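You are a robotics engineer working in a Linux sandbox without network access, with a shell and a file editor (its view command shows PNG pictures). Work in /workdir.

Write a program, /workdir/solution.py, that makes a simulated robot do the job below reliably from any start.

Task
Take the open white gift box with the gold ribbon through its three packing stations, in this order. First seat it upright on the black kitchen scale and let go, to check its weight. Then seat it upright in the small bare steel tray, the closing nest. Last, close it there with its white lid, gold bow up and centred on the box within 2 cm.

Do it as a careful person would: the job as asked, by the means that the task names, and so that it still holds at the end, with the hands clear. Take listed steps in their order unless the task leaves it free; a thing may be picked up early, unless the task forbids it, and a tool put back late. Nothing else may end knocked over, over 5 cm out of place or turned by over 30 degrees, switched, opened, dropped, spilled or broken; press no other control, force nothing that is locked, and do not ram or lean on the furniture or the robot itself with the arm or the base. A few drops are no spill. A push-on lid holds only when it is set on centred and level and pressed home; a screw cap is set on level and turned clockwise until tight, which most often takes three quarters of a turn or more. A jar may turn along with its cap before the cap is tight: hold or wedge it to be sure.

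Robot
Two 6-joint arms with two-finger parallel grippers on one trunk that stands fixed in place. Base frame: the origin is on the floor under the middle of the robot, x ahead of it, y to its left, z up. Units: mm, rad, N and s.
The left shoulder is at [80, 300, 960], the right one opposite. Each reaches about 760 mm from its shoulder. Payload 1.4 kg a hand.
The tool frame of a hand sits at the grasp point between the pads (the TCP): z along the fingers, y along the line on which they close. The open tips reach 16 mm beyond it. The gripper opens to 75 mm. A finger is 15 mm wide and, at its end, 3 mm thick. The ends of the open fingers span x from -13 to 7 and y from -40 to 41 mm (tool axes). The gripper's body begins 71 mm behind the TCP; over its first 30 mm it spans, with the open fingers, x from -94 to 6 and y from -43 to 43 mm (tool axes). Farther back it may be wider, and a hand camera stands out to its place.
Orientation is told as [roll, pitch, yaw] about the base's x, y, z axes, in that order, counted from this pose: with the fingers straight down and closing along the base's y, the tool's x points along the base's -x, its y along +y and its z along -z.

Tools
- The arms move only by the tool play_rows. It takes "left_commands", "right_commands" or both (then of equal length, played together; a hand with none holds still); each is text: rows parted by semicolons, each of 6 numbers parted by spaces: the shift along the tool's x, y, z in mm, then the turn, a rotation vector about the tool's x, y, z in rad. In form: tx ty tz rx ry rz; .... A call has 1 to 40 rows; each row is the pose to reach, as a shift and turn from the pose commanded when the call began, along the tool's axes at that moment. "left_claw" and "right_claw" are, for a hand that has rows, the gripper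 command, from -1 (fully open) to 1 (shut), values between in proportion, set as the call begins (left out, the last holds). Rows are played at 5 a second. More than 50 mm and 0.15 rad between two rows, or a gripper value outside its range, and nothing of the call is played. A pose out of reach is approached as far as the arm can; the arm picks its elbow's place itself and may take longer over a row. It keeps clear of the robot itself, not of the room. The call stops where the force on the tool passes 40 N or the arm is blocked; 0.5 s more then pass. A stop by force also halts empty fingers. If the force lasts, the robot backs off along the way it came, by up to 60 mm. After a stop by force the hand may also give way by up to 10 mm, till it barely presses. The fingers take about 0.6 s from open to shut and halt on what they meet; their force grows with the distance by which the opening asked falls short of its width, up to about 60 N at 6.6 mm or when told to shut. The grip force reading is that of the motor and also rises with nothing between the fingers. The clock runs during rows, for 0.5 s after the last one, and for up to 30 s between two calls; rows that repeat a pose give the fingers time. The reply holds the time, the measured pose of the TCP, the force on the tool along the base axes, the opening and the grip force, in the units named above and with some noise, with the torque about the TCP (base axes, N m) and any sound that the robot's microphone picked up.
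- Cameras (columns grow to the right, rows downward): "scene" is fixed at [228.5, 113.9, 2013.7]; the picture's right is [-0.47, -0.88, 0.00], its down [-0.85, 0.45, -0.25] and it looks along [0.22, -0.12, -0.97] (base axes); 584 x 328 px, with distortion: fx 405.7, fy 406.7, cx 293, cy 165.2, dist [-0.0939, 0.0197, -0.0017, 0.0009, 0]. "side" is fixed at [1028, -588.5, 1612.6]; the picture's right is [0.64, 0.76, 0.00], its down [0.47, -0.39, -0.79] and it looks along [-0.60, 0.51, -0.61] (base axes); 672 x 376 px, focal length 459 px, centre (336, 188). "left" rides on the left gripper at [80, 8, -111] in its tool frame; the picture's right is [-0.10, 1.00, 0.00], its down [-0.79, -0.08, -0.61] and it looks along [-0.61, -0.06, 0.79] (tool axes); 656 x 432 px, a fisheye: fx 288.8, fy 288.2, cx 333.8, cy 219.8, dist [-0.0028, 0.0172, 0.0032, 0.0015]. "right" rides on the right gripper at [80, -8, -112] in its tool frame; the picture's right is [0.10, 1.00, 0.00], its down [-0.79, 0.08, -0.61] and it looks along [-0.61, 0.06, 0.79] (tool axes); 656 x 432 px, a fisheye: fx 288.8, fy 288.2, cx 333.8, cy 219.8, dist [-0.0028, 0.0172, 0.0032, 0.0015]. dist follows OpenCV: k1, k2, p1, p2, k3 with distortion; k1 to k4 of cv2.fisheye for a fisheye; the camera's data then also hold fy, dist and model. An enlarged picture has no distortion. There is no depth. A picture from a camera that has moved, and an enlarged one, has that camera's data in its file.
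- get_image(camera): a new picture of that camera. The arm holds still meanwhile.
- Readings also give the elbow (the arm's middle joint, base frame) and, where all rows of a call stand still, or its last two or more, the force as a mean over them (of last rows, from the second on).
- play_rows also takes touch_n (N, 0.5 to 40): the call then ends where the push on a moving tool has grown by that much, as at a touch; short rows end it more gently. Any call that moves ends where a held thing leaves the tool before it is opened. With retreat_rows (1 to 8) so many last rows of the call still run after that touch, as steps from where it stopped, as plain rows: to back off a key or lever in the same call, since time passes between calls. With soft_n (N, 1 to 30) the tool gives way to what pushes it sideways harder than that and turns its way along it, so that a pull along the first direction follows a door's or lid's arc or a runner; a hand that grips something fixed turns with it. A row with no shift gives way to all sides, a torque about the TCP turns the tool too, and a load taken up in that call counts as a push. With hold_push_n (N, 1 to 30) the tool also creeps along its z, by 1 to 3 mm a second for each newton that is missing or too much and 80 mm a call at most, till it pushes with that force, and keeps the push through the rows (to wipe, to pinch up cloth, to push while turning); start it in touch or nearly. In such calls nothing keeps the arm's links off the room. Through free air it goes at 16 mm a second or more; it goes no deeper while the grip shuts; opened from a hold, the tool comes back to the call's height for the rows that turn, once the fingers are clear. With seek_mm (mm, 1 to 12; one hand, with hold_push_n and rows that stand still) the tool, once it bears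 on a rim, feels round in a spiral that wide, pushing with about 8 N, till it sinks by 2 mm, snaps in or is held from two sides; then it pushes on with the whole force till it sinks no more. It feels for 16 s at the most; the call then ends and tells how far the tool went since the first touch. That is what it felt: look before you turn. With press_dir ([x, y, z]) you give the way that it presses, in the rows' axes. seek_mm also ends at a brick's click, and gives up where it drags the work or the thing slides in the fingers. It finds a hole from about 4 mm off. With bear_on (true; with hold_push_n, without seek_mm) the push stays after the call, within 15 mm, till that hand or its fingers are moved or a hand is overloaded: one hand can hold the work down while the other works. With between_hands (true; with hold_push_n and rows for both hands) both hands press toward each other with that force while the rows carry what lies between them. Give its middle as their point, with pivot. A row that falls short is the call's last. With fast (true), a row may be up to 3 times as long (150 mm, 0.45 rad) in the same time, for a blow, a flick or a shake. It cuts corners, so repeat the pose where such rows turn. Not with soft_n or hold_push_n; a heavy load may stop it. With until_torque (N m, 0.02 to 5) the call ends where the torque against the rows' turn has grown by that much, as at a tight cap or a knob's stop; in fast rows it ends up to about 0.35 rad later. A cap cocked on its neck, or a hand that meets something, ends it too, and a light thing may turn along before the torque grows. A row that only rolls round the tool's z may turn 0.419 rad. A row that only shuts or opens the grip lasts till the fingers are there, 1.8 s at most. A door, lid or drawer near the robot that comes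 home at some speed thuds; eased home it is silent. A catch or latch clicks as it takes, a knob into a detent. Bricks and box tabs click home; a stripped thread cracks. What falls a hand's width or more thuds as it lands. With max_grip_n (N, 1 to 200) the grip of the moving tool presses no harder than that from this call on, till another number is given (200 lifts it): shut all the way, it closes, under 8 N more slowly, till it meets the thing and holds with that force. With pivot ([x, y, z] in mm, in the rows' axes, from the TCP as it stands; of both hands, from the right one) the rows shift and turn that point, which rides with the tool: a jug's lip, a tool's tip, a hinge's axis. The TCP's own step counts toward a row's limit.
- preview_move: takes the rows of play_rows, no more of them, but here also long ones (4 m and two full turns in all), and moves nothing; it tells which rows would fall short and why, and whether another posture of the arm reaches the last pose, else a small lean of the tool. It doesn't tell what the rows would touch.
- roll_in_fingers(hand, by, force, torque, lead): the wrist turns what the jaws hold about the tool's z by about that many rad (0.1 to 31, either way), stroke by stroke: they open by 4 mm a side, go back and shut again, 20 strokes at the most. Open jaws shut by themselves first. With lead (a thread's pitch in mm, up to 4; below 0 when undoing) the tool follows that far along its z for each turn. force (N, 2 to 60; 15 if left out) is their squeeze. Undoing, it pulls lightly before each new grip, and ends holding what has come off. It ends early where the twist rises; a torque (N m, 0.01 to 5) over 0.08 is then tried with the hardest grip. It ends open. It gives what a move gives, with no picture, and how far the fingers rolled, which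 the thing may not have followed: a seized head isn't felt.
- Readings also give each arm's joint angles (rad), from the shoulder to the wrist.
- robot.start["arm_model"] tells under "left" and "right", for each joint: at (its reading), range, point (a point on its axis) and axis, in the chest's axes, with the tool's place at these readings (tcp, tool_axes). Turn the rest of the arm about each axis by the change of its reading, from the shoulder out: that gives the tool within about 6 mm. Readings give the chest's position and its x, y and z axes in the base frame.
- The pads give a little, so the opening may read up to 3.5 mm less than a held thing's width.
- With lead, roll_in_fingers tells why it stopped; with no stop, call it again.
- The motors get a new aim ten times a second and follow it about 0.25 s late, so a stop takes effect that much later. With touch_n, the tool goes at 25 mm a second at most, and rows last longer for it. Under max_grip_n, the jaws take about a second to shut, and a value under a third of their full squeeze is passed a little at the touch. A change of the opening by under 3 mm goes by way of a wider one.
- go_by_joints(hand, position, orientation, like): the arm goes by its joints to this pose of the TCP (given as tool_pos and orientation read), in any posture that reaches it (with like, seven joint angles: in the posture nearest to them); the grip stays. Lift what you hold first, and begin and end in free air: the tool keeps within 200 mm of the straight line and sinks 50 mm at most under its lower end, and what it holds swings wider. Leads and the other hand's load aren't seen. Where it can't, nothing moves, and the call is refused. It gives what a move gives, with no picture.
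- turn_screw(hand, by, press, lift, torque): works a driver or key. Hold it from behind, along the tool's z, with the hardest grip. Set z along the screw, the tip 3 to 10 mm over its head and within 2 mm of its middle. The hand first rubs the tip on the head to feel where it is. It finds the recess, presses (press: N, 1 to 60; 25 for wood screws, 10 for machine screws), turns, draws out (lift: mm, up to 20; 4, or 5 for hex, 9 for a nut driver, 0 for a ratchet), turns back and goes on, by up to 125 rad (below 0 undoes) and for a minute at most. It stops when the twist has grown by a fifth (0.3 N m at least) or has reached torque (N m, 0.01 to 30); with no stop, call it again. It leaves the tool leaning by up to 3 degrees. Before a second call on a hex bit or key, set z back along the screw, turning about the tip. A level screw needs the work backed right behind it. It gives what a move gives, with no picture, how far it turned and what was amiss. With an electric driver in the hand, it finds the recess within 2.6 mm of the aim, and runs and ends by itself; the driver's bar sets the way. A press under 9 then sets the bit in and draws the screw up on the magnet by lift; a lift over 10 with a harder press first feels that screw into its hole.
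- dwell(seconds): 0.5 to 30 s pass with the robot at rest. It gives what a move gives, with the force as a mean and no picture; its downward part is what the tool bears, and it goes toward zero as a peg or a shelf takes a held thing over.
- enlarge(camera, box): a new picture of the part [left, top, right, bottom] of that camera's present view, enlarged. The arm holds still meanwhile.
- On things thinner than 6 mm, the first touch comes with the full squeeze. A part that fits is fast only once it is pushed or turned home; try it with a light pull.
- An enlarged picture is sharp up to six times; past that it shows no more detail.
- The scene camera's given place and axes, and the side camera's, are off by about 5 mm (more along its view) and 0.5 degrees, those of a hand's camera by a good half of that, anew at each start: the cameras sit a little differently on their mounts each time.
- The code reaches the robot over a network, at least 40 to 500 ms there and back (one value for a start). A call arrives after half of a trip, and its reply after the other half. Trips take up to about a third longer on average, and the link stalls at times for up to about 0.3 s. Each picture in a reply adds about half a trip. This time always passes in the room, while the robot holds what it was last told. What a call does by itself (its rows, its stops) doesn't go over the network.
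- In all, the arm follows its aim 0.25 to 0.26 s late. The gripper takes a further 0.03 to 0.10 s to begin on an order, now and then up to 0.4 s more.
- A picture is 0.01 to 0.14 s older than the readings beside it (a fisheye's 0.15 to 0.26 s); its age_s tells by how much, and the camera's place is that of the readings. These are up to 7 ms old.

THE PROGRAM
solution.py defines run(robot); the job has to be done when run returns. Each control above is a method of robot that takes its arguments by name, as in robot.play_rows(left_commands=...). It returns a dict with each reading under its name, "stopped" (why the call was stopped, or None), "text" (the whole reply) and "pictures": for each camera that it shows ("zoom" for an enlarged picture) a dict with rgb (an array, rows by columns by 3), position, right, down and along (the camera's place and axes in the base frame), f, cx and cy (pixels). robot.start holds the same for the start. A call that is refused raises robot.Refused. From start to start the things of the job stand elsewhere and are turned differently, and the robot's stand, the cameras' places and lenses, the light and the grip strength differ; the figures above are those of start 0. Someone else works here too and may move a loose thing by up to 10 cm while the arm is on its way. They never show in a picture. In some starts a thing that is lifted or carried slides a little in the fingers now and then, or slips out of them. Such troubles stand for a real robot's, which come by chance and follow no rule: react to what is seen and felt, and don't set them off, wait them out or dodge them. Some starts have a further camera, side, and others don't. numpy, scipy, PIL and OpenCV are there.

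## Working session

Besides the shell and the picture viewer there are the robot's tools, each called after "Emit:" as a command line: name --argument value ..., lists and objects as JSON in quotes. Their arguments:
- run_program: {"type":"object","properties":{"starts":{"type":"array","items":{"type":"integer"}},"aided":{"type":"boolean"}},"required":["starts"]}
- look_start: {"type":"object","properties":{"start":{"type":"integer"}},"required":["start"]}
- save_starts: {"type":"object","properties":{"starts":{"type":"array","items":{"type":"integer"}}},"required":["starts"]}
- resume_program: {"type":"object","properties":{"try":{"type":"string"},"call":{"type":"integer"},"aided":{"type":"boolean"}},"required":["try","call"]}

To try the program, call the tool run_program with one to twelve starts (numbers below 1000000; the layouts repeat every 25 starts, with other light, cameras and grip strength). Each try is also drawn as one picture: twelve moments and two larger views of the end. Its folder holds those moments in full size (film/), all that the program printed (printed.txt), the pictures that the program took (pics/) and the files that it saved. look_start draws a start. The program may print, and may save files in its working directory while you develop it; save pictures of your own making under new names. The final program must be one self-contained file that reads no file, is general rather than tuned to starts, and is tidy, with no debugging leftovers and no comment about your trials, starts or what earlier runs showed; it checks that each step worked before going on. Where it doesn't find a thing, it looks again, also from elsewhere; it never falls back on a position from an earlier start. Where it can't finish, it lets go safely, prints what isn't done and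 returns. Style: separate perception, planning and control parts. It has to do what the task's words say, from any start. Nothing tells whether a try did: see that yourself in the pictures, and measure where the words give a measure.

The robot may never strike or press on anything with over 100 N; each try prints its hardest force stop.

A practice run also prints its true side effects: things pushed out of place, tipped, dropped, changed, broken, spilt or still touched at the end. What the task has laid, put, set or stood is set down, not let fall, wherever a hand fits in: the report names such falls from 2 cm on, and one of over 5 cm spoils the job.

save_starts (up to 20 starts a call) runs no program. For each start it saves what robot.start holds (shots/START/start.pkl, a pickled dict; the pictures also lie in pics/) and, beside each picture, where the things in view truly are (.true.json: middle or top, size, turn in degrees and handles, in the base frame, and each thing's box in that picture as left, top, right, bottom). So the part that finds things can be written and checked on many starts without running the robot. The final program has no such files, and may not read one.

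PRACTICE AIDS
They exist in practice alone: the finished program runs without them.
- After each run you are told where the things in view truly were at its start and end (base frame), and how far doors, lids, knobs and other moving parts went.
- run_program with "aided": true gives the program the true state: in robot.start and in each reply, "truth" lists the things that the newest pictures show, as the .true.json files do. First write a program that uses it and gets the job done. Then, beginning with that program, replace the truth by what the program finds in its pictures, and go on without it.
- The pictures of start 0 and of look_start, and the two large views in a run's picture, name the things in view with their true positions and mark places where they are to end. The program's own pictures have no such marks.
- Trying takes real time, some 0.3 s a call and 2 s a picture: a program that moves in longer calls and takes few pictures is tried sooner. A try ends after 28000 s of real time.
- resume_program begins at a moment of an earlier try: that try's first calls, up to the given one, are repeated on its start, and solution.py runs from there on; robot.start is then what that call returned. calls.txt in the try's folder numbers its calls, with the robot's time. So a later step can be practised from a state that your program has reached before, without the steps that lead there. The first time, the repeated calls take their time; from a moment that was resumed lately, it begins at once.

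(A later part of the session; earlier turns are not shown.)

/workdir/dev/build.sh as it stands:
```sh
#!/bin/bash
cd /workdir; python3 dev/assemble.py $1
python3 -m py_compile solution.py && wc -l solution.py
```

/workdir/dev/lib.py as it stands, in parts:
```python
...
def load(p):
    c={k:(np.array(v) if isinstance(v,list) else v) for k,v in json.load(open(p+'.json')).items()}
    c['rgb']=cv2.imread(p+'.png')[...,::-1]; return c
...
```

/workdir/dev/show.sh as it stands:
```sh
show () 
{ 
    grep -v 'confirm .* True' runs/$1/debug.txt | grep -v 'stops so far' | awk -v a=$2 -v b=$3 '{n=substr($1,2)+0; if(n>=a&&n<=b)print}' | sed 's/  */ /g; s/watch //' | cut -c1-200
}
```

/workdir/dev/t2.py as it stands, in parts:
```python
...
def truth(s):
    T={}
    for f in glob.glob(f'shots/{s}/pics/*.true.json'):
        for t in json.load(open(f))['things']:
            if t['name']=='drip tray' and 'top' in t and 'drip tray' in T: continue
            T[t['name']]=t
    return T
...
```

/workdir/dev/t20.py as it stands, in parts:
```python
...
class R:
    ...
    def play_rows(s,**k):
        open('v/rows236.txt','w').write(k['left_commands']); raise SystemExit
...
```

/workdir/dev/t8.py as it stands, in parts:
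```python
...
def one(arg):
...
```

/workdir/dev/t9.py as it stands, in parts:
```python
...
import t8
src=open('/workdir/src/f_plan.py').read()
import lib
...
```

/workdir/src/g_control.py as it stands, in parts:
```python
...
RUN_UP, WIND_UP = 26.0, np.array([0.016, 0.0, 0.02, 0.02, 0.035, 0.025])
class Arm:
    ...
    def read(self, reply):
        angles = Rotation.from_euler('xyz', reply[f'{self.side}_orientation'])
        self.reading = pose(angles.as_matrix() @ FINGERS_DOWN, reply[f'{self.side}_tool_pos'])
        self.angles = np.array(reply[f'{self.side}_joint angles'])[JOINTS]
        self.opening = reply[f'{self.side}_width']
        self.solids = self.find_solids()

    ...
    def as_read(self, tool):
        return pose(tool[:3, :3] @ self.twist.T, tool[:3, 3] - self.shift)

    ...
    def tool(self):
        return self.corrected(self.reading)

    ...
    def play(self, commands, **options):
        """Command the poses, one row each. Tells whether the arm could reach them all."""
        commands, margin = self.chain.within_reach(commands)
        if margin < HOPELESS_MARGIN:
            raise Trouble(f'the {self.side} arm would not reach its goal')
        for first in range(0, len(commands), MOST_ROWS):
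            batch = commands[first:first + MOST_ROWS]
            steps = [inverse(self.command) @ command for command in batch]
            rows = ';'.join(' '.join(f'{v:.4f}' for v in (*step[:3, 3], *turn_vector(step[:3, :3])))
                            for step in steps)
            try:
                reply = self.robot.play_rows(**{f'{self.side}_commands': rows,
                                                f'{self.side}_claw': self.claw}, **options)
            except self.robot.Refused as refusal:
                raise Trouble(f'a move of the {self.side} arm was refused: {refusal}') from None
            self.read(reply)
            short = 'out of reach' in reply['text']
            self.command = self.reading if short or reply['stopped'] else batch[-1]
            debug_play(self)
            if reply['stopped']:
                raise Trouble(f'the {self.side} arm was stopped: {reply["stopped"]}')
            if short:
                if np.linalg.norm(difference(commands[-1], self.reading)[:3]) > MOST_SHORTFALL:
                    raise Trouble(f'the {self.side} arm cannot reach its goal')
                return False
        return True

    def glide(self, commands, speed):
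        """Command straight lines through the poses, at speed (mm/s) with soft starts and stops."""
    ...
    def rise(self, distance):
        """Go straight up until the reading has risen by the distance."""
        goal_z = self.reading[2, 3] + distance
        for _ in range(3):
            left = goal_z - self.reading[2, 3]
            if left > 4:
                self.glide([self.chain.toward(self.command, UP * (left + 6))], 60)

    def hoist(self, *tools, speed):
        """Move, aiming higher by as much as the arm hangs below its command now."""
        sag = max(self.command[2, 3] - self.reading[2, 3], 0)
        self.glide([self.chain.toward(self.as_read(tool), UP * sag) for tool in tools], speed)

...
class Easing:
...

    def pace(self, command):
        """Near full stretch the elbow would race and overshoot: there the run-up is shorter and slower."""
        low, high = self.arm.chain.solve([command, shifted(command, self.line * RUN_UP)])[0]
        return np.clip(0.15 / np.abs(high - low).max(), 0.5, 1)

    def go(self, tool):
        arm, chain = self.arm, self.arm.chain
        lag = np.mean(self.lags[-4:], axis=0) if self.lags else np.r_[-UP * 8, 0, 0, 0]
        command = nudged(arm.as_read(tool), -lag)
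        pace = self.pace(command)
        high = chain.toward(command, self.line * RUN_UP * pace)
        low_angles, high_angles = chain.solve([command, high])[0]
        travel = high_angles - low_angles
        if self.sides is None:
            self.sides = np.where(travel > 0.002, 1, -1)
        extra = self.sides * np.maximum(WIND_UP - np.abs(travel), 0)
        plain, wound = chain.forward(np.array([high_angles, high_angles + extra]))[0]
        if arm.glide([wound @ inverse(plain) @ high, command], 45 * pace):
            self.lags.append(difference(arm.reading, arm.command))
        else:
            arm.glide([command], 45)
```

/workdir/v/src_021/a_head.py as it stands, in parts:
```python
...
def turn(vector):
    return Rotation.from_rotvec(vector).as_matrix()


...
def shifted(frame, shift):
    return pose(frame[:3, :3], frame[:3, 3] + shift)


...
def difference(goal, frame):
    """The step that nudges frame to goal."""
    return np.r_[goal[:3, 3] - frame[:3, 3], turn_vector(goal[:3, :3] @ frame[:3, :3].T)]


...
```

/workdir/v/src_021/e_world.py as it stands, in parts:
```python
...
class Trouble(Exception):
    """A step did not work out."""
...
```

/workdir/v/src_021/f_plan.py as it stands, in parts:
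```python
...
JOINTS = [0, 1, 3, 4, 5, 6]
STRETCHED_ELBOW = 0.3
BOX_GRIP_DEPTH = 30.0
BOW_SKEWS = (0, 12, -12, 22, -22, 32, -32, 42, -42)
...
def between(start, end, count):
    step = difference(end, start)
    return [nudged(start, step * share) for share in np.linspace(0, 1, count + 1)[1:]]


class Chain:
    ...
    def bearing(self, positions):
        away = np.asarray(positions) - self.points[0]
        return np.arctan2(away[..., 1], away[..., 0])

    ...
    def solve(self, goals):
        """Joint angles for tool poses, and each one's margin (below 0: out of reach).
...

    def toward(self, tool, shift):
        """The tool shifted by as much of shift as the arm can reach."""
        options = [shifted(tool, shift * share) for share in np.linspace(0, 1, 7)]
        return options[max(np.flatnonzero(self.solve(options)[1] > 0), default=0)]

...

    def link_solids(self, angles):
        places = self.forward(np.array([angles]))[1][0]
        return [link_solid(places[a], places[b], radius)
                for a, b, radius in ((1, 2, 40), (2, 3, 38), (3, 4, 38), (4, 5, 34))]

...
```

Emit:
resume_program --try "024_start236" --call 33 --aided true

```text
start 236: the program ran to its end; ended at 144 s after 72 calls; force stops 0; side effects: gift box is still touched; picture: runs/031_start236/film.png
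truly, at the start (base frame, mm): gift box middle [565.0, 399.0, 958.0], turned -23.0 degrees; kitchen scale pan top [628.0, 150.0, 928.0], turned -90.0 degrees; drip tray top [587.0, -68.0, 912.0], turned -177.0 degrees; box lid middle [604.0, -253.0, 936.0], turned -52.0 degrees; kitchen scale tare button middle [524.0, 95.0, 929.0], slid to -0.0 (shut 0.0, open 2.0); kitchen scale middle [610.0, 150.0, 919.0], turned -90.0 degrees; label drawer middle [637.0, 180.0, 829.0], slid to 0.0 (shut 0.0, open 300.0); drip tray middle [587.0, -65.0, 915.0], turned -177.0 degrees; tool drawer middle [637.0, -580.0, 829.0], slid to 0.0 (shut 0.0, open 300.0)
truly, at the end (base frame, mm): gift box middle [555.0, 392.0, 1004.0], turned -26.0 degrees; kitchen scale pan top [628.0, 150.0, 928.0], turned -90.0 degrees; drip tray top [587.0, -68.0, 912.0], turned -177.0 degrees; box lid middle [604.0, -253.0, 936.0], turned -52.0 degrees; kitchen scale tare button middle [524.0, 95.0, 929.0], slid to -0.0 (shut 0.0, open 2.0); drip tray middle [587.0, -65.0, 915.0], turned -177.0 degrees; thermometer key middle [750.0, 562.0, 924.0], slid to -0.0 (shut 0.0, open 2.0); probe thermometer middle [750.0, 660.0, 917.0], turned -90.0 degrees; kitchen scale middle [610.0, 150.0, 919.0], turned -90.0 degrees; label drawer middle [637.0, 180.0, 829.0], slid to 0.0 (shut 0.0, open 300.0); curled label strip middle [782.0, -69.0, 927.0], turned -91.0 degrees; candle glass middle [868.0, -7.0, 956.0], turned -91.0 degrees; candle glass middle [866.0, -109.0, 956.0], turned -91.0 degrees
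truly, parts that move: kitchen scale tare button slides from 0 (shut) to 2 (open) mm: -0 at the start, -0 to -0 on the way, -0 at the end; label drawer slides from 0 (shut) to 300 (open) mm: 0 at the start, 0 to 0 on the way, 0 at the end; tool drawer slides from 0 (shut) to 300 (open) mm: 0 at the start, 0 to 0 on the way, 0 at the end; thermometer key slides from 0 (shut) to 2 (open) mm: -0 at the start, -0 to -0 on the way, -0 at the end
0 58.4 1018.5 [-0.6, -0.3, -1.8]     [(927.0, 0.033), (939.0, 0.024), (964.0, 0.029), (968.0, 0.05)]
0 65.4 1021.5 [-4.5, -3.4, -2.7]     [(978.0, 0.032), (977.0, 0.036), (962.0, 0.041), (956.0, 0.041)]
0.1 72.4 1018.9 [5.4, 4.1, 0.9]     [(925.0, 0.033), (940.0, 0.034), (966.0, 0.022), (968.0, 0.023)]
0.1 79.6 1019.1 [-1.0, -1.6, -1.7]     [(979.0, 0.031), (971.0, 0.035), (954.0, 0.03), (954.0, 0.031)]
0.2 86.6 1018.7 [8.7, 5.2, 2.4]     [(927.0, 0.026), (957.0, 0.043), (966.0, 0.024), (966.0, 0.048)]
0.2 93.8 1016.3 [-7.5, -3.5, -3.7]     [(979.0, 0.047), (969.0, 0.051), (948.0, 0.032), (948.0, 0.03)]
0.3 101.0 1021.8 [-0.6, 1.2, -1.3]     [(928.0, 0.048), (958.0, 0.052), (969.0, 0.019), (969.0, 0.043)]
0.3 108.4 1018.0 [-8.6, -4.9, -4.5]     [(972.0, 0.044), (951.0, 0.025), (946.0, 0.02), (946.0, 0.047)]
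0.4 115.7 1024.9 [4.1, 2.2, 0.8]     [(934.0, 0.048), (964.0, 0.039), (968.0, 0.033), (968.0, 0.048)]
0.4 123.0 1018.0 [-3.1, -2.2, -0.7]     [(986.0, 0.025), (972.0, 0.029), (969.0, 0.02), (968.0, 0.041)]
0.5 130.4 1016.2 [-2.4, -0.8, -2.8]     [(945.0, 0.049), (968.0, 0.019), (968.0, 0.034), (968.0, 0.048)]
0.5 137.9 1017.1 [-1.3, -0.4, 0.2]     [(954.0, 0.035), (952.0, 0.03), (952.0, 0.034), (952.0, 0.038)]
```

```bash
cd /workdir; cat > solution.py <<'E'
import numpy as np
from scipy.spatial.transform import Rotation as R
def run(robot):
    r=robot.dwell(seconds=0.5)
    side='left' if r['left_width']<r['right_width'] else 'right'
    M=R.from_euler('xyz',r[side+'_orientation']).as_matrix()@np.diag([-1,1,-1.])
    def tell(n):
        out=[]
        for _ in range(n):
            r=robot.enlarge(camera='scene', box=[150,60,500,300])
            out+= [t['centre'] for t in r['truth'] if t['name'] in ('gift box',) and 'centre' in t]
        out=np.array(out); print('   ', (out[:-1]-out[-1]).tolist())
    def play(v,n):
        sh=np.linspace(0,1,n+1)[1:]; sh=sh-0.04*np.sin(2*np.pi*sh)
        w=np.r_[M.T@v,0,0,0]
        r=robot.play_rows(**{side+'_commands':';'.join(' '.join(f'{x:.4f}' for x in w*s) for s in sh),side+'_claw':1})
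        print(v,n, r[side+'_joint angles'],end=''); tell(4)
    play([0,0,40],4)
    for v in ([0,0,30],[-40,0,0],[0,40,0]):
        play(v,3); play([-x for x in v],3)
    play([-80,0,0],5); play([80,0,0],5)
E
sed -n 28,45p runs/024_start214/calls.txt; . dev/show.sh; show 024_start214 25 45
```

```text
28 39.6 s play_rows
29 43.8 s play_rows
30 45.5 s play_rows
31 45.7 s enlarge
32 46.0 s enlarge
33 50.9 s play_rows
34 52.5 s play_rows
35 52.6 s enlarge
36 53.0 s enlarge
37 55.8 s play_rows
38 56.0 s enlarge
39 56.3 s enlarge
40 59.1 s play_rows
41 59.3 s enlarge
42 59.6 s enlarge
43 62.1 s play_rows
44 62.3 s enlarge
45 62.6 s enlarge
[26] sight right box True tries 1 [0.92]x0 shift [-9.9 3.5 6.8] twist [ 0.6 -2.8 -3. ]
[27] moved? box 161 0.99
[28] at grasp box [520.4 146.7 910. ] y46.9 l[0. 0.] off [146.9 244.4] h -18.0 | T ([524.0, 152.0, 958.0], -44.0, 0, 910.0) | lag [-1.7 -0.7 5.1] w 75.0 g [ 0. 64. 77.] 60.0
[29] gripped box [520.4 146.7 910. ] y46.9 l[0. 0.] off [146.9 244.4] h -18.0 | T ([524.0, 152.0, 959.0], -44.0, 0, 910.0) | lag [-1. -0.9 5.3] w 2.3 g [ 0. 64. 77.] 60.1
[32] box [516.9 146.2 962.2] y46.0 l[0.1 1.5] off [151.5 246.2] h 34.2 [0.95 0.93 0.75 0.28]x0 | T ([523.0, 150.0, 1013.0], -44.0, 1, 964.0) | lag [-2.4 -1.9 2.3] w 2.3 g [-0. 63. 78.] 60.0
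[36] box [628.7 -62.4 941.5] y75.5 l[-1.9 0.1] off [4.7 8. ] h 13.5 [0.96 0.96 0.82 0.47]x0 | T ([629.0, -58.0, 987.0], -15.0, 2, 936.0) | lag [-1. -1.9 -9.6] w 2.3 g [ 2. 69. 88.] 60.9
[39] box [619.1 -55.5 932.1] y75.6 l[-0.2 1. ] off [5.8 1.4] h 4.1 [1. 0.94 0.83 0.5 ]x0 | T ([627.0, -50.0, 993.0], -15.0, 1, 944.0) | lag [ -1.9 -1.7 -10.6] w 2.3 g [ 3. 66. 96.] 61.7
[42] box [628.8 -52.3 942.2] y75.2 l[ 0.3 -0.9] off [4.4 1.7] h 14.2 [0.97 0.94 0.87 0.5 ]x0 | T ([631.0, -49.0, 996.0], -15.0, 1, 945.0) | lag [ -1.2 -1.4 -11.1] w 2.3 g [ 1. 68. 89.] 61.1
[45] box [626. -53.9 937.8] y75.4 l[ 0.1 -0.3] off [1.8 0.4] h 9.8 [0.97 0.95 0.81 0.49]x0 | T ([629.0, -50.0, 991.0], -15.0, 1, 942.0) | lag [-0.8 -2.1 -8.5] w 2.3 g [ 1. 69. 90.] 61.1
```

Emit:
resume_program --try "025_start236" --call 36 --aided true

```text
start 236: the program ran to its end; ended at 105 s after 46 calls; force stops 0; side effects: gift box is still touched; picture: runs/032_start236/film.png
truly, at the start (base frame, mm): gift box middle [565.0, 399.0, 958.0], turned -23.0 degrees; kitchen scale pan top [628.0, 150.0, 928.0], turned -90.0 degrees; drip tray top [587.0, -68.0, 912.0], turned -177.0 degrees; box lid middle [604.0, -253.0, 936.0], turned -52.0 degrees; kitchen scale tare button middle [524.0, 95.0, 929.0], slid to -0.0 (shut 0.0, open 2.0); kitchen scale middle [610.0, 150.0, 919.0], turned -90.0 degrees; label drawer middle [637.0, 180.0, 829.0], slid to 0.0 (shut 0.0, open 300.0); drip tray middle [587.0, -65.0, 915.0], turned -177.0 degrees; tool drawer middle [637.0, -580.0, 829.0], slid to 0.0 (shut 0.0, open 300.0)
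truly, at the end (base frame, mm): gift box middle [623.0, 139.0, 1066.0], turned -1.0 degrees; kitchen scale pan top [628.0, 150.0, 928.0], turned -90.0 degrees; drip tray top [587.0, -68.0, 912.0], turned -177.0 degrees; box lid middle [604.0, -253.0, 936.0], turned -52.0 degrees; kitchen scale middle [610.0, 150.0, 919.0], turned -90.0 degrees; kitchen scale tare button middle [524.0, 95.0, 929.0], slid to -0.0 (shut 0.0, open 2.0); drip tray middle [587.0, -65.0, 915.0], turned -177.0 degrees; label drawer middle [637.0, 180.0, 829.0], slid to 0.0 (shut 0.0, open 300.0); curled label strip middle [782.0, -69.0, 927.0], turned -91.0 degrees; candle glass middle [868.0, -7.0, 956.0], turned -91.0 degrees; thermometer key middle [750.0, 562.0, 924.0], slid to -0.0 (shut 0.0, open 2.0); candle glass middle [866.0, -109.0, 956.0], turned -91.0 degrees; probe thermometer middle [750.0, 660.0, 917.0], turned -90.0 degrees; pouring pot middle [969.0, -70.0, 972.0], turned 89.0 degrees
truly, parts that move: kitchen scale tare button slides from 0 (shut) to 2 (open) mm: -0 at the start, -0 to -0 on the way, -0 at the end; label drawer slides from 0 (shut) to 300 (open) mm: 0 at the start, 0 to 0 on the way, 0 at the end; tool drawer slides from 0 (shut) to 300 (open) mm: 0 at the start, 0 to 0 on the way, 0 at the end; thermometer key slides from 0 (shut) to 2 (open) mm: -0 at the start, -0 to -0 on the way, -0 at the end; wick drawer slides from 0 (shut) to 300 (open) mm: 0 at the start, 0 to 0 on the way, 0 at the end
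[0, 0, 40] 4 [0.164, 0.714, 0.0, 0.75, 0.799, 1.641, 0.124]    [[0.0, 0.0, 0.0], [0.0, 0.0, 0.0], [0.0, 0.0, 0.0]]
[0, 0, 30] 3 [0.164, 0.913, 0.0, 0.295, 1.107, 1.641, 0.124]    [[12.0, -2.0, 43.0], [10.0, -2.0, 57.0], [6.0, -1.0, 28.0]]
[0, 0, -30] 3 [0.162, 0.717, 0.0, 0.754, 0.792, 1.641, 0.124]    [[-20.0, 3.0, -19.0], [-18.0, 3.0, -42.0], [-10.0, 1.0, -26.0]]
[-40, 0, 0] 3 [0.18, 0.513, 0.0, 1.14, 0.663, 1.653, 0.134]    [[0.0, 0.0, -2.0], [0.0, 0.0, 0.0], [0.0, 0.0, 0.0]]
[40, 0, 0] 3 [0.169, 0.731, 0.0, 0.733, 0.824, 1.648, 0.133]    [[1.0, 0.0, 2.0], [0.0, 0.0, 0.0], [0.0, 0.0, 0.0]]
[0, 40, 0] 3 [0.089, 0.71, 0.0, 0.798, 0.787, 1.588, 0.084]    [[0.0, 0.0, 0.0], [0.0, 0.0, 0.0], [0.0, 0.0, 0.0]]
[0, -40, 0] 3 [0.164, 0.719, 0.0, 0.752, 0.805, 1.641, 0.124]    [[0.0, 0.0, 0.0], [0.0, 0.0, 0.0], [0.0, 0.0, 0.0]]
[-80, 0, 0] 5 [0.194, 0.333, 0.0, 1.384, 0.588, 1.665, 0.143]    [[0.0, 0.0, 0.0], [0.0, 0.0, 0.0], [0.0, 0.0, 0.0]]
[80, 0, 0] 5 [0.171, 0.707, 0.0, 0.759, 0.806, 1.651, 0.134]    [[1.0, -1.0, 3.0], [0.0, 0.0, 1.0], [0.0, 0.0, 1.0]]
```

```bash
cd /workdir; python3 - <<'E'
s=open('solution.py').read()
s=s[:s.index("    play([0,0,40],4)")]+'''    play([0,0,40],4)
    for n in (3,8):
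        for k in range(4): play([0,0,7],n)
        for k in range(4): play([0,0,-7],n)
    for n in (16,38):
        play([0,0,26],n); play([0,0,-26],n)
'''
s=s.replace("sh=sh-0.04*np.sin(2*np.pi*sh)","").replace("print(v,n, r[side+'_joint angles'],end='')","print(v,n, r[side+'_joint angles'][3],end='')").replace("print('   ', (out[:-1]-out[-1]).tolist())","print('   ', (out[:-1]-out[-1])[:,[0,2]].astype(int).tolist(), out[-1])")
open('solution.py','w').write(s)
E
```

```text
(no output)
```

Emit:
resume_program --try "025_start236" --call 36 --aided true

```text
start 236: the program ran to its end; ended at 182 s after 106 calls; force stops 0; side effects: gift box is still touched; picture: runs/033_start236/film.png
truly, at the start (base frame, mm): gift box middle [565.0, 399.0, 958.0], turned -23.0 degrees; kitchen scale pan top [628.0, 150.0, 928.0], turned -90.0 degrees; drip tray top [587.0, -68.0, 912.0], turned -177.0 degrees; box lid middle [604.0, -253.0, 936.0], turned -52.0 degrees; kitchen scale tare button middle [524.0, 95.0, 929.0], slid to -0.0 (shut 0.0, open 2.0); kitchen scale middle [610.0, 150.0, 919.0], turned -90.0 degrees; label drawer middle [637.0, 180.0, 829.0], slid to 0.0 (shut 0.0, open 300.0); drip tray middle [587.0, -65.0, 915.0], turned -177.0 degrees; tool drawer middle [637.0, -580.0, 829.0], slid to 0.0 (shut 0.0, open 300.0)
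truly, at the end (base frame, mm): gift box middle [624.0, 142.0, 1063.0], turned -1.0 degrees; kitchen scale pan top [628.0, 150.0, 928.0], turned -90.0 degrees; drip tray top [587.0, -68.0, 912.0], turned -177.0 degrees; box lid middle [604.0, -253.0, 936.0], turned -52.0 degrees; kitchen scale middle [610.0, 150.0, 919.0], turned -90.0 degrees; kitchen scale tare button middle [524.0, 95.0, 929.0], slid to -0.0 (shut 0.0, open 2.0); drip tray middle [587.0, -65.0, 915.0], turned -177.0 degrees; label drawer middle [637.0, 180.0, 829.0], slid to 0.0 (shut 0.0, open 300.0); curled label strip middle [782.0, -69.0, 927.0], turned -91.0 degrees; candle glass middle [868.0, -7.0, 956.0], turned -91.0 degrees; thermometer key middle [750.0, 562.0, 924.0], slid to -0.0 (shut 0.0, open 2.0); candle glass middle [866.0, -109.0, 956.0], turned -91.0 degrees; probe thermometer middle [750.0, 660.0, 917.0], turned -90.0 degrees; pouring pot middle [969.0, -70.0, 972.0], turned 89.0 degrees
truly, parts that move: kitchen scale tare button slides from 0 (shut) to 2 (open) mm: -0 at the start, -0 to -0 on the way, -0 at the end; label drawer slides from 0 (shut) to 300 (open) mm: 0 at the start, 0 to 0 on the way, 0 at the end; tool drawer slides from 0 (shut) to 300 (open) mm: 0 at the start, 0 to 0 on the way, 0 at the end; thermometer key slides from 0 (shut) to 2 (open) mm: -0 at the start, -0 to -0 on the way, -0 at the end
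[0, 0, 40] 4 0.744    [[0, 0], [0, 0], [0, 0]] [ 626.  144. 1063.]
[0, 0, 7] 3 0.684    [[0, 0], [0, 0], [0, 0]] [ 624.  144. 1065.]
[0, 0, 7] 3 0.611    [[0, 0], [0, 0], [0, 0]] [ 623.  144. 1071.]
[0, 0, 7] 3 0.503    [[0, 0], [0, 0], [0, 0]] [ 621.  144. 1075.]
[0, 0, 7] 3 0.321    [[11, 44], [6, 23], [0, 0]] [ 612.  145. 1062.]
[0, 0, -7] 3 0.51    [[-12, -41], [-4, -15], [0, 0]] [ 618.  144. 1079.]
[0, 0, -7] 3 0.623    [[0, 0], [0, 0], [0, 0]] [ 621.  144. 1075.]
[0, 0, -7] 3 0.681    [[0, 0], [0, 0], [0, 0]] [ 622.  143. 1074.]
[0, 0, -7] 3 0.738    [[0, 0], [0, 0], [0, 0]] [ 623.  143. 1064.]
[0, 0, 7] 8 0.684    [[0, 0], [0, 0], [0, 0]] [ 623.  143. 1067.]
[0, 0, 7] 8 0.616    [[0, 0], [0, 0], [0, 0]] [ 622.  143. 1072.]
[0, 0, 7] 8 0.496    [[1, 0], [1, 0], [0, 0]] [ 620.  143. 1075.]
[0, 0, 7] 8 0.311    [[5, 15], [0, 0], [0, 0]] [ 613.  144. 1061.]
[0, 0, -7] 8 0.538    [[-6, -19], [0, 0], [0, 0]] [ 618.  143. 1080.]
[0, 0, -7] 8 0.609    [[0, 0], [0, 0], [0, 0]] [ 622.  143. 1074.]
[0, 0, -7] 8 0.684    [[0, 0], [0, 0], [0, 0]] [ 622.  143. 1069.]
[0, 0, -7] 8 0.74    [[0, 0], [0, 0], [0, 0]] [ 624.  142. 1062.]
[0, 0, 26] 16 0.396    [[6, 18], [0, 0], [0, 0]] [ 615.  144. 1067.]
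[0, 0, -26] 16 0.771    [[0, 0], [0, 0], [0, 0]] [ 620.  143. 1057.]
[0, 0, 26] 38 0.375    [[1, 3], [0, 0], [0, 0]] [ 612.  144. 1063.]
[0, 0, -26] 38 0.738    [[0, 0], [0, 0], [0, 0]] [ 624.  142. 1063.]
```

```bash
cd /workdir; python3 - <<'E'
s=open('src/f_plan.py').read()
s=s.replace("STRETCHED_ELBOW = 0.3\n","STRETCHED_ELBOW, STEADY_ELBOW, ELBOW_CREEP = 0.3, 0.6, 0.008\n")
a=s.index("    def toward(self, tool, shift):"); b=s.index("    def link_solids(self, angles):")
s=s[:a]+'''    def elbows(self, tools):
        """The elbow's bend for each pose, as far as it is so slight that the hand gets unsteady."""
        return np.minimum(self.solve(tools)[0][:, 2], STEADY_ELBOW)

    def toward(self, tool, shift, least_elbow=STRETCHED_ELBOW):
        """The tool shifted by as much of shift as the arm can reach."""
        options = [shifted(tool, shift * share) for share in np.linspace(0, 1, 7)]
        angles, margins = self.solve(options)
        return options[max(np.flatnonzero((margins > 0) & (angles[:, 2] > least_elbow)), default=0)]

    def drawn_in(self, tool, most):
        """The tool pose, drawn ever farther toward the shoulder."""
        outward = turn(UP * self.bearing(tool[:3, 3]))[:, 0]
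        return [shifted(tool, -outward * pull) for pull in range(0, most + 1, 3)]

    def higher(self, tool, rise):
        """The tool raised as far as the arm can, drawn in where the elbow would get unsteady."""
        options = self.drawn_in(shifted(tool, UP * rise), 36)
        return self.toward(tool, difference(options[np.argmax(self.elbows(options))], tool)[:3])

    def within_reach(self, tools):
        """The tool poses, drawn toward the shoulder where a little of that helps, and the least margin."""
        options = [self.drawn_in(tool, 24) for tool in tools]
        margins = self.solve(np.concatenate(options))[1].reshape(len(tools), -1)
        choices = np.argmax(margins > -0.02, axis=1)
        return [row[k] for row, k in zip(options, choices)], margins[np.arange(len(tools)), choices].min()

    def slowed(self, start, tools):
        """The way through the tool poses, in finer steps near full stretch, where a quick hand strays."""
        counts = np.abs(np.diff(self.elbows([start, *tools]))) // ELBOW_CREEP + 1
        return [step for before, after, count in zip([start, *tools], tools, counts)
                for step in between(before, after, int(count))]

'''+s[b:]
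open('src/f_plan.py','w').write(s)
s=open('src/g_control.py').read()
s=s.replace("""            raise Trouble(f'the {self.side} arm would not reach its goal')
""","""            raise Trouble(f'the {self.side} arm would not reach its goal')
        commands = self.chain.slowed(self.command, commands)
""")
s=s.replace("self.glide([self.chain.toward(self.command, UP * (left + 6))], 60)","self.glide([self.chain.higher(self.command, left + 6)], 60)")
s=s.replace('"""Go straight up until the reading has risen by the distance."""','"""Go up until the reading has risen by the distance."""')
s=s.replace("self.glide([self.chain.toward(self.as_read(tool), UP * sag) for tool in tools], speed)","self.glide([self.chain.higher(self.as_read(tool), sag) for tool in tools], speed)")
a=s.index("    def pace(self, command):"); b=s.index("    def go(self, tool):")
s=s[:a]+s[b:]
s=s.replace("""        pace = self.pace(command)
        high = chain.toward(command, self.line * RUN_UP * pace)
""","""        high = chain.toward(command, self.line * RUN_UP, STEADY_ELBOW)
""").replace("45 * pace","45")
open('src/g_control.py','w').write(s)
E
dev/build.sh; cat dev/lib.py | head -20; python3 dev/t8.py 0 | cut -c1-200
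python3 - <<'E'
import pickle,glob,numpy as np
for f in sorted(glob.glob('/workdir/runs/02[3-5]*/plays.pkl')+glob.glob('/workdir/runs/01[5-7]*/plays.pkl')):
    P=pickle.load(open(f,'rb')); e=np.array([p[4][2] for p in P])
    if e.min()<0.62: print(f.split('/')[3], len(P), [(p[0],p[1][0],round(p[4][2],2)) for p in P if p[4][2]<0.62][:12])
E
```

```text
1844 solution.py
import json,pickle,glob,os,sys,time
for f in sorted(glob.glob('/workdir/src/[a-y]_*.py')): exec(compile(open(f).read(),f,'exec'))
from mont import mont
np.set_printoptions(precision=2,suppress=True,linewidth=170)
def load(p):
    c={k:(np.array(v) if isinstance(v,list) else v) for k,v in json.load(open(p+'.json')).items()}
    c['rgb']=cv2.imread(p+'.png')[...,::-1]; return c
def draw(view,things,k=2,reach=2,hidden=None):
    im=cv2.resize(np.ascontiguousarray(view.rgb[...,::-1]).astype(np.uint8),None,fx=k,fy=k,interpolation=cv2.INTER_CUBIC)
    for t in things:
        for m in match_thing(view,t,reach,hidden):
            e,s,P=misfit(m); px=view.project(P)
            for a,b,w,ee,ss in zip(px,m.pixels,m.weights,e,s):
                c=(0,0,255) if w==0 else ((0,255,0) if abs(ee)<max(1,1.2*np.linalg.norm(ss)) else (255,0,255))
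                cv2.circle(im,tuple(np.rint(((a+.5)*k-.5)*16).astype(int).tolist()),20,c,-1,cv2.LINE_AA,4)
    return im
def desc(T): return f"{T[:3,3].round(1)} yaw {yaw_of(T)/DEG:.1f} lean {(np.array([-T[1,2],T[0,2]])/DEG).round(1)}"

def debug_shares(*a): print(a)
0/0  | l t45 m0.49 sk0 tw0 lk -120/300 | l t60 m0.36 sk0 tw0 lk -132/340 | r t45 m0.42 sk0 tw-0 lk 108/340 0.9s
1/0  | l t45 m0.62 sk0 tw0 lk -132/340 | l t50 m0.46 sk0 tw-0 lk -144/390 | r t45 m0.38 sk0 tw-0 lk 120/390 1.0s
2/0  | l t45 m0.74 sk0 tw-0 lk -108/440 | l t45 m0.63 sk0 tw-0 lk -120/300 | r t55 m0.32 sk12 tw0 lk 96/340 1.0s
3/0  | l t45 m0.44 sk0 tw0 lk -132/340 | l t45 m0.48 sk0 tw-0 lk -120/300 | r t45 m0.39 sk0 tw0 lk 108/340 1.0s
4/0  | l t45 m0.83 sk0 tw0 lk -132/340 | l t50 m0.50 sk0 tw0 lk -108/300 | r t55 m0.24 sk-22 tw-0 lk 96/300 1.0s
5/0  | l t45 m0.67 sk0 tw-0 lk -108/390 | l t45 m0.74 sk0 tw-0 lk -108/300 | r t45 m0.56 sk0 tw0 lk 108/340 1.2s
6/0  | l t45 m0.45 sk0 tw0 lk -120/340 | l t60 m0.43 sk0 tw0 lk -120/300 | r t50 m0.39 sk32 tw0 lk 108/340 1.1s
8/0  | l t50 m0.43 sk0 tw0 lk -132/340 | l t60 m0.52 sk0 tw0 lk -120/300 | r t45 m0.38 sk0 tw0 lk 108/340 1.1s
9/0  | l t60 m0.43 sk0 tw-0 lk -132/390 | l t60 m0.51 sk0 tw-0 lk -120/300 | r t55 m0.29 sk12 tw0 lk 120/390 1.2s
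10/0  | l t45 m0.45 sk0 tw0 lk -120/300 | l t55 m0.45 sk0 tw0 lk -120/300 | r t55 m0.29 sk32 tw0 lk 108/340 1.1s
11/0  | l t55 m0.56 sk0 tw-0 lk -132/340 | l t60 m0.21 sk0 tw0 lk -120/340 | r t55 m0.25 sk22 tw0 lk 120/390 1.2s
12/0  | l t50 m0.39 sk0 tw-0 lk -108/440 | l t55 m0.48 sk0 tw0 lk -120/340 | r t55 m0.53 sk0 tw-0 lk 120/340 1.3s
13/0  | l t45 m0.46 sk0 tw0 lk -132/340 | l t50 m0.55 sk0 tw-0 lk -144/390 | r t50 m0.55 sk0 tw0 lk 120/340 1.1s
14/0  | r t60 m0.10 sk0 tw-15 lk 120/560 | r t60 m0.37 sk0 tw0 lk 108/560 | r t55 m0.26 sk-12 tw0 lk 120/390 1.1s
15/0  | l t45 m0.54 sk0 tw0 lk -108/440 | l t60 m0.36 sk0 tw0 lk -120/300 | r t45 m0.45 sk32 tw-0 lk 108/340 1.1s
16/0  | l t45 m0.56 sk0 tw0 lk -132/340 | l t50 m0.48 sk0 tw-0 lk -132/300 | r t55 m0.30 sk0 tw0 lk 108/300 0.9s
17/0  | l t45 m0.45 sk0 tw-0 lk -120/300 | l t60 m0.27 sk0 tw-0 lk -120/340 | r t55 m0.38 sk-12 tw-0 lk 108/340 1.2s
18/0  | l t45 m0.88 sk0 tw0 lk -120/300 | l t45 m0.68 sk0 tw0 lk -120/300 | r t45 m0.49 sk0 tw-0 lk 96/340 1.0s
19/0  | l t45 m0.54 sk0 tw-0 lk -108/440 | l t45 m0.40 sk0 tw0 lk -120/340 | r t50 m0.44 sk0 tw0 lk 108/300 1.0s
20/0  | l t45 m0.66 sk0 tw-0 lk -108/390 | l t45 m0.72 sk0 tw0 lk -132/390 | r t45 m0.48 sk0 tw0 lk 108/300 1.1s
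21/0  | l t60 m0.49 sk0 tw0 lk -120/440 | l t60 m0.49 sk0 tw0 lk -120/300 | r t55 m0.26 sk0 tw0 lk 120/390 1.2s
22/0  | l t45 m0.45 sk0 tw-0 lk -120/340 | l t60 m0.45 sk0 tw-0 lk -132/340 | r t55 m0.30 sk0 tw0 lk 108/300 1.0s
23/0  | l t45 m0.54 sk0 tw0 lk -108/440 | l t55 m0.40 sk0 tw0 lk -108/300 | r t55 m0.49 sk0 tw0 lk 108/300 1.1s
24/0  | l t45 m0.63 sk0 tw-0 lk -132/340 | l t50 m0.46 sk0 tw-0 lk -120/390 | r t45 m0.47 sk0 tw-0 lk 108/300 0.7s
015_start11 77 [(83, 'l', np.float64(0.4)), (84, 'l', np.float64(0.6)), (87, 'l', np.float64(0.44)), (90, 'l', np.float64(0.6))]
015_start14 69 [(31, 'r', np.float64(0.5)), (32, 'r', np.float64(0.46)), (33, 'r', np.float64(0.46)), (36, 'r', np.float64(0.38)), (37, 'r', np.float64(0.43)), (48, 'r', np.float64(0.52))]
015_start23 259 [(452, 'r', np.float64(0.39))]
023_start211 83 [(78, 'l', np.float64(0.48))]
024_start211 79 [(84, 'l', np.float64(0.47))]
024_start214 66 [(30, 'r', np.float64(0.51)), (33, 'r', np.float64(0.39)), (34, 'r', np.float64(0.38)), (54, 'r', np.float64(0.58))]
024_start236 54 [(30, 'l', np.float64(0.55)), (31, 'l', np.float64(0.41))]
024_start261 70 [(77, 'l', np.float64(0.38)), (78, 'l', np.float64(0.58))]
025_start236 70 [(30, 'l', np.float64(0.61)), (79, 'l', np.float64(0.47))]
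```

Emit:
save_starts --starts '[236,211,214,261]'

```text
shots/236: start.pkl, pics/000_scene.true.json, pics/000_right.true.json, pics/000_left.true.json, pics/000_side.true.json
shots/211: start.pkl, pics/000_scene.true.json, pics/000_right.true.json, pics/000_left.true.json, pics/000_side.true.json
shots/214: start.pkl, pics/000_scene.true.json, pics/000_right.true.json, pics/000_left.true.json, pics/000_side.true.json
shots/261: start.pkl, pics/000_scene.true.json, pics/000_right.true.json, pics/000_left.true.json, pics/000_side.true.json
```

```bash
cd /workdir; cat > dev/t22.py <<'E'
from t8 import *
for s in (11,36,211,236,261,14,39,214):
    T=truth(s); print({k:(T[k].get('centre',T[k].get('top'))[:2],T[k]['yaw']) for k in ('gift box','kitchen scale pan','drip tray','box lid')})
    print(one((s,0)))
E
python3 dev/t22.py
```

```text
{'gift box': ([565.0, 399.0], -23.0), 'kitchen scale pan': ([628.0, 150.0], -90.0), 'drip tray': ([587.0, -65.0], -177.0), 'box lid': ([604.0, -253.0], -52.0)}
11/0  | l t55 m0.56 sk0 tw-0 lk -132/340 | l t60 m0.21 sk0 tw0 lk -120/340 | r t55 m0.25 sk22 tw0 lk 120/390 1.0s
{'gift box': ([565.0, 399.0], -23.0), 'kitchen scale pan': ([628.0, 150.0], -90.0), 'drip tray': ([587.0, -65.0], -177.0), 'box lid': ([604.0, -253.0], -52.0)}
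36/0  | l t55 m0.56 sk0 tw-0 lk -132/340 | l t60 m0.21 sk0 tw0 lk -120/340 | r t55 m0.25 sk22 tw0 lk 120/340 1.0s
{'gift box': ([565.0, 399.0], -23.0), 'kitchen scale pan': ([628.0, 150.0], -90.0), 'drip tray': ([587.0, -65.0], -177.0), 'box lid': ([604.0, -253.0], -52.0)}
211/0  | l t55 m0.56 sk0 tw-0 lk -132/340 | l t60 m0.21 sk0 tw0 lk -120/340 | r t55 m0.25 sk22 tw0 lk 120/340 1.0s
{'gift box': ([565.0, 399.0], -23.0), 'kitchen scale pan': ([628.0, 150.0], -90.0), 'drip tray': ([587.0, -65.0], -177.0), 'box lid': ([604.0, -253.0], -52.0)}
236/0  | l t55 m0.56 sk0 tw-0 lk -132/340 | l t60 m0.21 sk0 tw0 lk -120/340 | r t55 m0.25 sk22 tw0 lk 120/340 0.9s
{'gift box': ([565.0, 399.0], -23.0), 'kitchen scale pan': ([628.0, 150.0], -90.0), 'drip tray': ([587.0, -65.0], -177.0), 'box lid': ([604.0, -253.0], -52.0)}
261/0  | l t55 m0.56 sk0 tw-0 lk -132/340 | l t60 m0.21 sk0 tw0 lk -120/340 | r t55 m0.25 sk22 tw0 lk 120/340 0.9s
{'gift box': ([524.0, 152.0], -44.0), 'kitchen scale pan': ([628.0, -50.0], -90.0), 'drip tray': ([562.0, -277.0], -12.0), 'box lid': ([565.0, -485.0], 16.0)}
14/0  | r t60 m0.10 sk0 tw-15 lk 120/560 | r t60 m0.37 sk0 tw0 lk 108/560 | r t55 m0.26 sk-12 tw0 lk 120/390 0.8s
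{'gift box': ([524.0, 152.0], -44.0), 'kitchen scale pan': ([628.0, -50.0], -90.0), 'drip tray': ([562.0, -277.0], -12.0), 'box lid': ([565.0, -485.0], 16.0)}
39/0  | r t60 m0.10 sk0 tw-15 lk 120/560 | r t60 m0.37 sk0 tw0 lk 108/560 | r t55 m0.26 sk-12 tw0 lk 120/390 0.8s
{'gift box': ([524.0, 152.0], -44.0), 'kitchen scale pan': ([628.0, -50.0], -90.0), 'drip tray': ([562.0, -277.0], -12.0), 'box lid': ([565.0, -485.0], 16.0)}
214/0  | r t60 m0.10 sk0 tw-15 lk 120/560 | r t60 m0.37 sk0 tw0 lk 108/560 | r t55 m0.26 sk-12 tw0 lk 120/390 0.8s
```

Emit:
run_program --starts '[236,211,214,261,239,286]' --aided true

```text
start 236: the program ran to its end; ended at 253 s after 142 calls; force stops 0; side effects: none; picture: runs/035_start236/film.png
truly, at the start (base frame, mm): gift box middle [565.0, 399.0, 958.0], turned -23.0 degrees; kitchen scale pan top [628.0, 150.0, 928.0], turned -90.0 degrees; drip tray top [587.0, -68.0, 912.0], turned -177.0 degrees; box lid middle [604.0, -253.0, 936.0], turned -52.0 degrees; kitchen scale tare button middle [524.0, 95.0, 929.0], slid to -0.0 (shut 0.0, open 2.0); kitchen scale middle [610.0, 150.0, 919.0], turned -90.0 degrees; label drawer middle [637.0, 180.0, 829.0], slid to 0.0 (shut 0.0, open 300.0); drip tray middle [587.0, -65.0, 915.0], turned -177.0 degrees; tool drawer middle [637.0, -580.0, 829.0], slid to 0.0 (shut 0.0, open 300.0)
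truly, at the end (base frame, mm): gift box middle [592.0, -64.0, 962.0], turned 3.0 degrees; kitchen scale pan top [628.0, 150.0, 928.0], turned -90.0 degrees; drip tray top [587.0, -68.0, 912.0], turned -177.0 degrees; box lid middle [592.0, -65.0, 1011.0], turned 3.0 degrees
truly, parts that move: kitchen scale tare button slides from 0 (shut) to 2 (open) mm: -0 at the start, -0 to -0 on the way, -0 at the end; label drawer slides from 0 (shut) to 300 (open) mm: 0 at the start, 0 to 0 on the way, 0 at the end; tool drawer slides from 0 (shut) to 300 (open) mm: 0 at the start, 0 to 0 on the way, 0 at the end; thermometer key slides from 0 (shut) to 2 (open) mm: -0 at the start, -0 to -0 on the way, -0 at the end; wick drawer slides from 0 (shut) to 300 (open) mm: 0 at the start, 0 to 0 on the way, 0 at the end

start 211: the program ran to its end; ended at 219 s after 176 calls; force stops 0; side effects: none; picture: runs/035_start211/film.png
truly, at the start (base frame, mm): gift box middle [565.0, 399.0, 958.0], turned -23.0 degrees; kitchen scale pan top [628.0, 150.0, 928.0], turned -90.0 degrees; drip tray top [587.0, -68.0, 912.0], turned -177.0 degrees; box lid middle [604.0, -253.0, 936.0], turned -52.0 degrees; kitchen scale tare button middle [524.0, 95.0, 929.0], slid to -0.0 (shut 0.0, open 2.0); kitchen scale middle [610.0, 150.0, 919.0], turned -90.0 degrees; label drawer middle [637.0, 180.0, 829.0], slid to 0.0 (shut 0.0, open 300.0); drip tray middle [587.0, -65.0, 915.0], turned -177.0 degrees; tool drawer middle [637.0, -580.0, 829.0], slid to 0.0 (shut 0.0, open 300.0)
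truly, at the end (base frame, mm): gift box middle [593.0, -65.0, 962.0], turned -86.0 degrees; kitchen scale pan top [628.0, 150.0, 928.0], turned -90.0 degrees; drip tray top [587.0, -68.0, 912.0], turned -177.0 degrees; box lid middle [593.0, -64.0, 1011.0], turned 4.0 degrees
truly, parts that move: kitchen scale tare button slides from 0 (shut) to 2 (open) mm: -0 at the start, -0 to -0 on the way, -0 at the end; label drawer slides from 0 (shut) to 300 (open) mm: 0 at the start, 0 to 0 on the way, 0 at the end; tool drawer slides from 0 (shut) to 300 (open) mm: 0 at the start, 0 to 0 on the way, 0 at the end; thermometer key slides from 0 (shut) to 2 (open) mm: -0 at the start, -0 to -0 on the way, -0 at the end
Trouble: the box has been moved.

start 214: the program ran to its end; ended at 223 s after 144 calls; force stops 0; side effects: none; picture: runs/035_start214/film.png
truly, at the start (base frame, mm): gift box middle [524.0, 152.0, 958.0], turned -44.0 degrees; kitchen scale pan top [628.0, -50.0, 928.0], turned -90.0 degrees; drip tray top [563.0, -274.0, 912.0], turned -12.0 degrees; box lid middle [565.0, -485.0, 936.0], turned 16.0 degrees; drip tray middle [562.0, -277.0, 915.0], turned -12.0 degrees; kitchen scale tare button middle [524.0, -105.0, 929.0], slid to -0.0 (shut 0.0, open 2.0); thermometer key middle [750.0, 362.0, 924.0], slid to -0.0 (shut 0.0, open 2.0); probe thermometer middle [750.0, 460.0, 917.0], turned -90.0 degrees; kitchen scale middle [610.0, -50.0, 919.0], turned -90.0 degrees; label drawer middle [637.0, -20.0, 829.0], slid to 0.0 (shut 0.0, open 300.0); wick drawer middle [637.0, 670.0, 829.0], slid to 0.0 (shut 0.0, open 300.0)
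truly, at the end (base frame, mm): gift box middle [567.0, -277.0, 962.0], turned -12.0 degrees; kitchen scale pan top [628.0, -50.0, 928.0], turned -90.0 degrees; drip tray top [563.0, -274.0, 912.0], turned -12.0 degrees; box lid middle [568.0, -276.0, 1011.0], turned -13.0 degrees; drip tray middle [562.0, -277.0, 915.0], turned -12.0 degrees
truly, parts that move: kitchen scale tare button slides from 0 (shut) to 2 (open) mm: -0 at the start, -0 to -0 on the way, -0 at the end; thermometer key slides from 0 (shut) to 2 (open) mm: -0 at the start, -0 to -0 on the way, -0 at the end; label drawer slides from 0 (shut) to 300 (open) mm: 0 at the start, 0 to 0 on the way, 0 at the end; wick drawer slides from 0 (shut) to 300 (open) mm: 0 at the start, 0 to 0 on the way, 0 at the end; tool drawer slides from 0 (shut) to 300 (open) mm: 0 at the start, 0 to 0 on the way, 0 at the end

start 261: the program ran to its end; ended at 222 s after 155 calls; force stops 0; side effects: none; picture: runs/035_start261/film.png
truly, at the start (base frame, mm): gift box middle [565.0, 399.0, 958.0], turned -23.0 degrees; kitchen scale pan top [628.0, 150.0, 928.0], turned -90.0 degrees; drip tray top [587.0, -68.0, 912.0], turned -177.0 degrees; box lid middle [604.0, -253.0, 936.0], turned -52.0 degrees; kitchen scale tare button middle [524.0, 95.0, 929.0], slid to -0.0 (shut 0.0, open 2.0); kitchen scale middle [610.0, 150.0, 919.0], turned -90.0 degrees; label drawer middle [637.0, 180.0, 829.0], slid to 0.0 (shut 0.0, open 300.0); drip tray middle [587.0, -65.0, 915.0], turned -177.0 degrees; tool drawer middle [637.0, -580.0, 829.0], slid to 0.0 (shut 0.0, open 300.0)
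truly, at the end (base frame, mm): gift box middle [591.0, -64.0, 962.0], turned -87.0 degrees; kitchen scale pan top [628.0, 150.0, 928.0], turned -90.0 degrees; drip tray top [587.0, -68.0, 912.0], turned -177.0 degrees; box lid middle [592.0, -65.0, 1011.0], turned 3.0 degrees
truly, parts that move: kitchen scale tare button slides from 0 (shut) to 2 (open) mm: -0 at the start, -0 to -0 on the way, -0 at the end; label drawer slides from 0 (shut) to 300 (open) mm: 0 at the start, 0 to 0 on the way, 0 at the end; tool drawer slides from 0 (shut) to 300 (open) mm: 0 at the start, 0 to 0 on the way, 0 at the end; thermometer key slides from 0 (shut) to 2 (open) mm: -0 at the start, -0 to -0 on the way, -0 at the end

start 239: the program ran to its end; ended at 242 s after 166 calls; force stops 0; side effects: none; picture: runs/035_start239/film.png
truly, at the start (base frame, mm): gift box middle [524.0, 152.0, 958.0], turned -44.0 degrees; kitchen scale pan top [628.0, -50.0, 928.0], turned -90.0 degrees; drip tray top [563.0, -274.0, 912.0], turned -12.0 degrees; box lid middle [565.0, -485.0, 936.0], turned 16.0 degrees; drip tray middle [562.0, -277.0, 915.0], turned -12.0 degrees; kitchen scale tare button middle [524.0, -105.0, 929.0], slid to -0.0 (shut 0.0, open 2.0); probe thermometer middle [750.0, 460.0, 917.0], turned -90.0 degrees; kitchen scale middle [610.0, -50.0, 919.0], turned -90.0 degrees; label drawer middle [637.0, -20.0, 829.0], slid to 0.0 (shut 0.0, open 300.0); wick drawer middle [637.0, 670.0, 829.0], slid to 0.0 (shut 0.0, open 300.0)
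truly, at the end (base frame, mm): gift box middle [571.0, -277.0, 962.0], turned -102.0 degrees; kitchen scale pan top [628.0, -50.0, 928.0], turned -90.0 degrees; drip tray top [563.0, -274.0, 912.0], turned -12.0 degrees; box lid middle [572.0, -278.0, 1011.0], turned -13.0 degrees; drip tray middle [562.0, -277.0, 915.0], turned -12.0 degrees
truly, parts that move: kitchen scale tare button slides from 0 (shut) to 2 (open) mm: -0 at the start, -0 to -0 on the way, -0 at the end; label drawer slides from 0 (shut) to 300 (open) mm: 0 at the start, 0 to 0 on the way, 0 at the end; wick drawer slides from 0 (shut) to 300 (open) mm: 0 at the start, 0 to 0 on the way, 0 at the end; thermometer key slides from 0 (shut) to 2 (open) mm: -0 at the start, -0 to -0 on the way, -0 at the end; tool drawer slides from 0 (shut) to 300 (open) mm: 0 at the start, 0 to 0 on the way, 0 at the end
Trouble: the box has been moved.

start 286: the program ran to its end; ended at 138 s after 139 calls; force stops 0; side effects: none; picture: runs/035_start286/film.png
truly, at the start (base frame, mm): gift box middle [565.0, 399.0, 958.0], turned -23.0 degrees; kitchen scale pan top [628.0, 150.0, 928.0], turned -90.0 degrees; drip tray top [587.0, -68.0, 912.0], turned -177.0 degrees; box lid middle [604.0, -253.0, 936.0], turned -52.0 degrees; kitchen scale tare button middle [524.0, 95.0, 929.0], slid to -0.0 (shut 0.0, open 2.0); kitchen scale middle [610.0, 150.0, 919.0], turned -90.0 degrees; label drawer middle [637.0, 180.0, 829.0], slid to 0.0 (shut 0.0, open 300.0); drip tray middle [587.0, -65.0, 915.0], turned -177.0 degrees; tool drawer middle [637.0, -580.0, 829.0], slid to 0.0 (shut 0.0, open 300.0)
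truly, at the end (base frame, mm): gift box middle [628.0, 153.0, 976.0], turned 0.0 degrees; kitchen scale pan top [628.0, 150.0, 928.0], turned -90.0 degrees; drip tray top [587.0, -68.0, 912.0], turned -177.0 degrees; box lid middle [604.0, -253.0, 936.0], turned -52.0 degrees
truly, parts that move: kitchen scale tare button slides from 0 (shut) to 2 (open) mm: -0 at the start, -0 to -0 on the way, -0 at the end; label drawer slides from 0 (shut) to 300 (open) mm: 0 at the start, 0 to 0 on the way, 0 at the end; tool drawer slides from 0 (shut) to 300 (open) mm: 0 at the start, 0 to 0 on the way, 0 at the end; thermometer key slides from 0 (shut) to 2 (open) mm: -0 at the start, -0 to -0 on the way, -0 at the end; wick drawer slides from 0 (shut) to 300 (open) mm: 0 at the start, 0 to 0 on the way, 0 at the end
Trouble: with this grip the tray is out of reach.
Trouble: the arms cannot take the box to the tray.
Trouble: the arms cannot take the box to the tray.
Trouble: the arms cannot take the box to the tray.
Trouble: the arms cannot take the box to the tray.
Trouble: the arms cannot take the box to the tray.
Trouble: the arms cannot take the box to the tray.
Trouble: the arms cannot take the box to the tray.
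Trouble: the arms cannot take the box to the tray.
Trouble: the arms cannot take the box to the tray.
Trouble: the arms cannot take the box to the tray.
Trouble: the arms cannot take the box to the tray.
Not done: seat the box in the tray; close the box with its lid.
```

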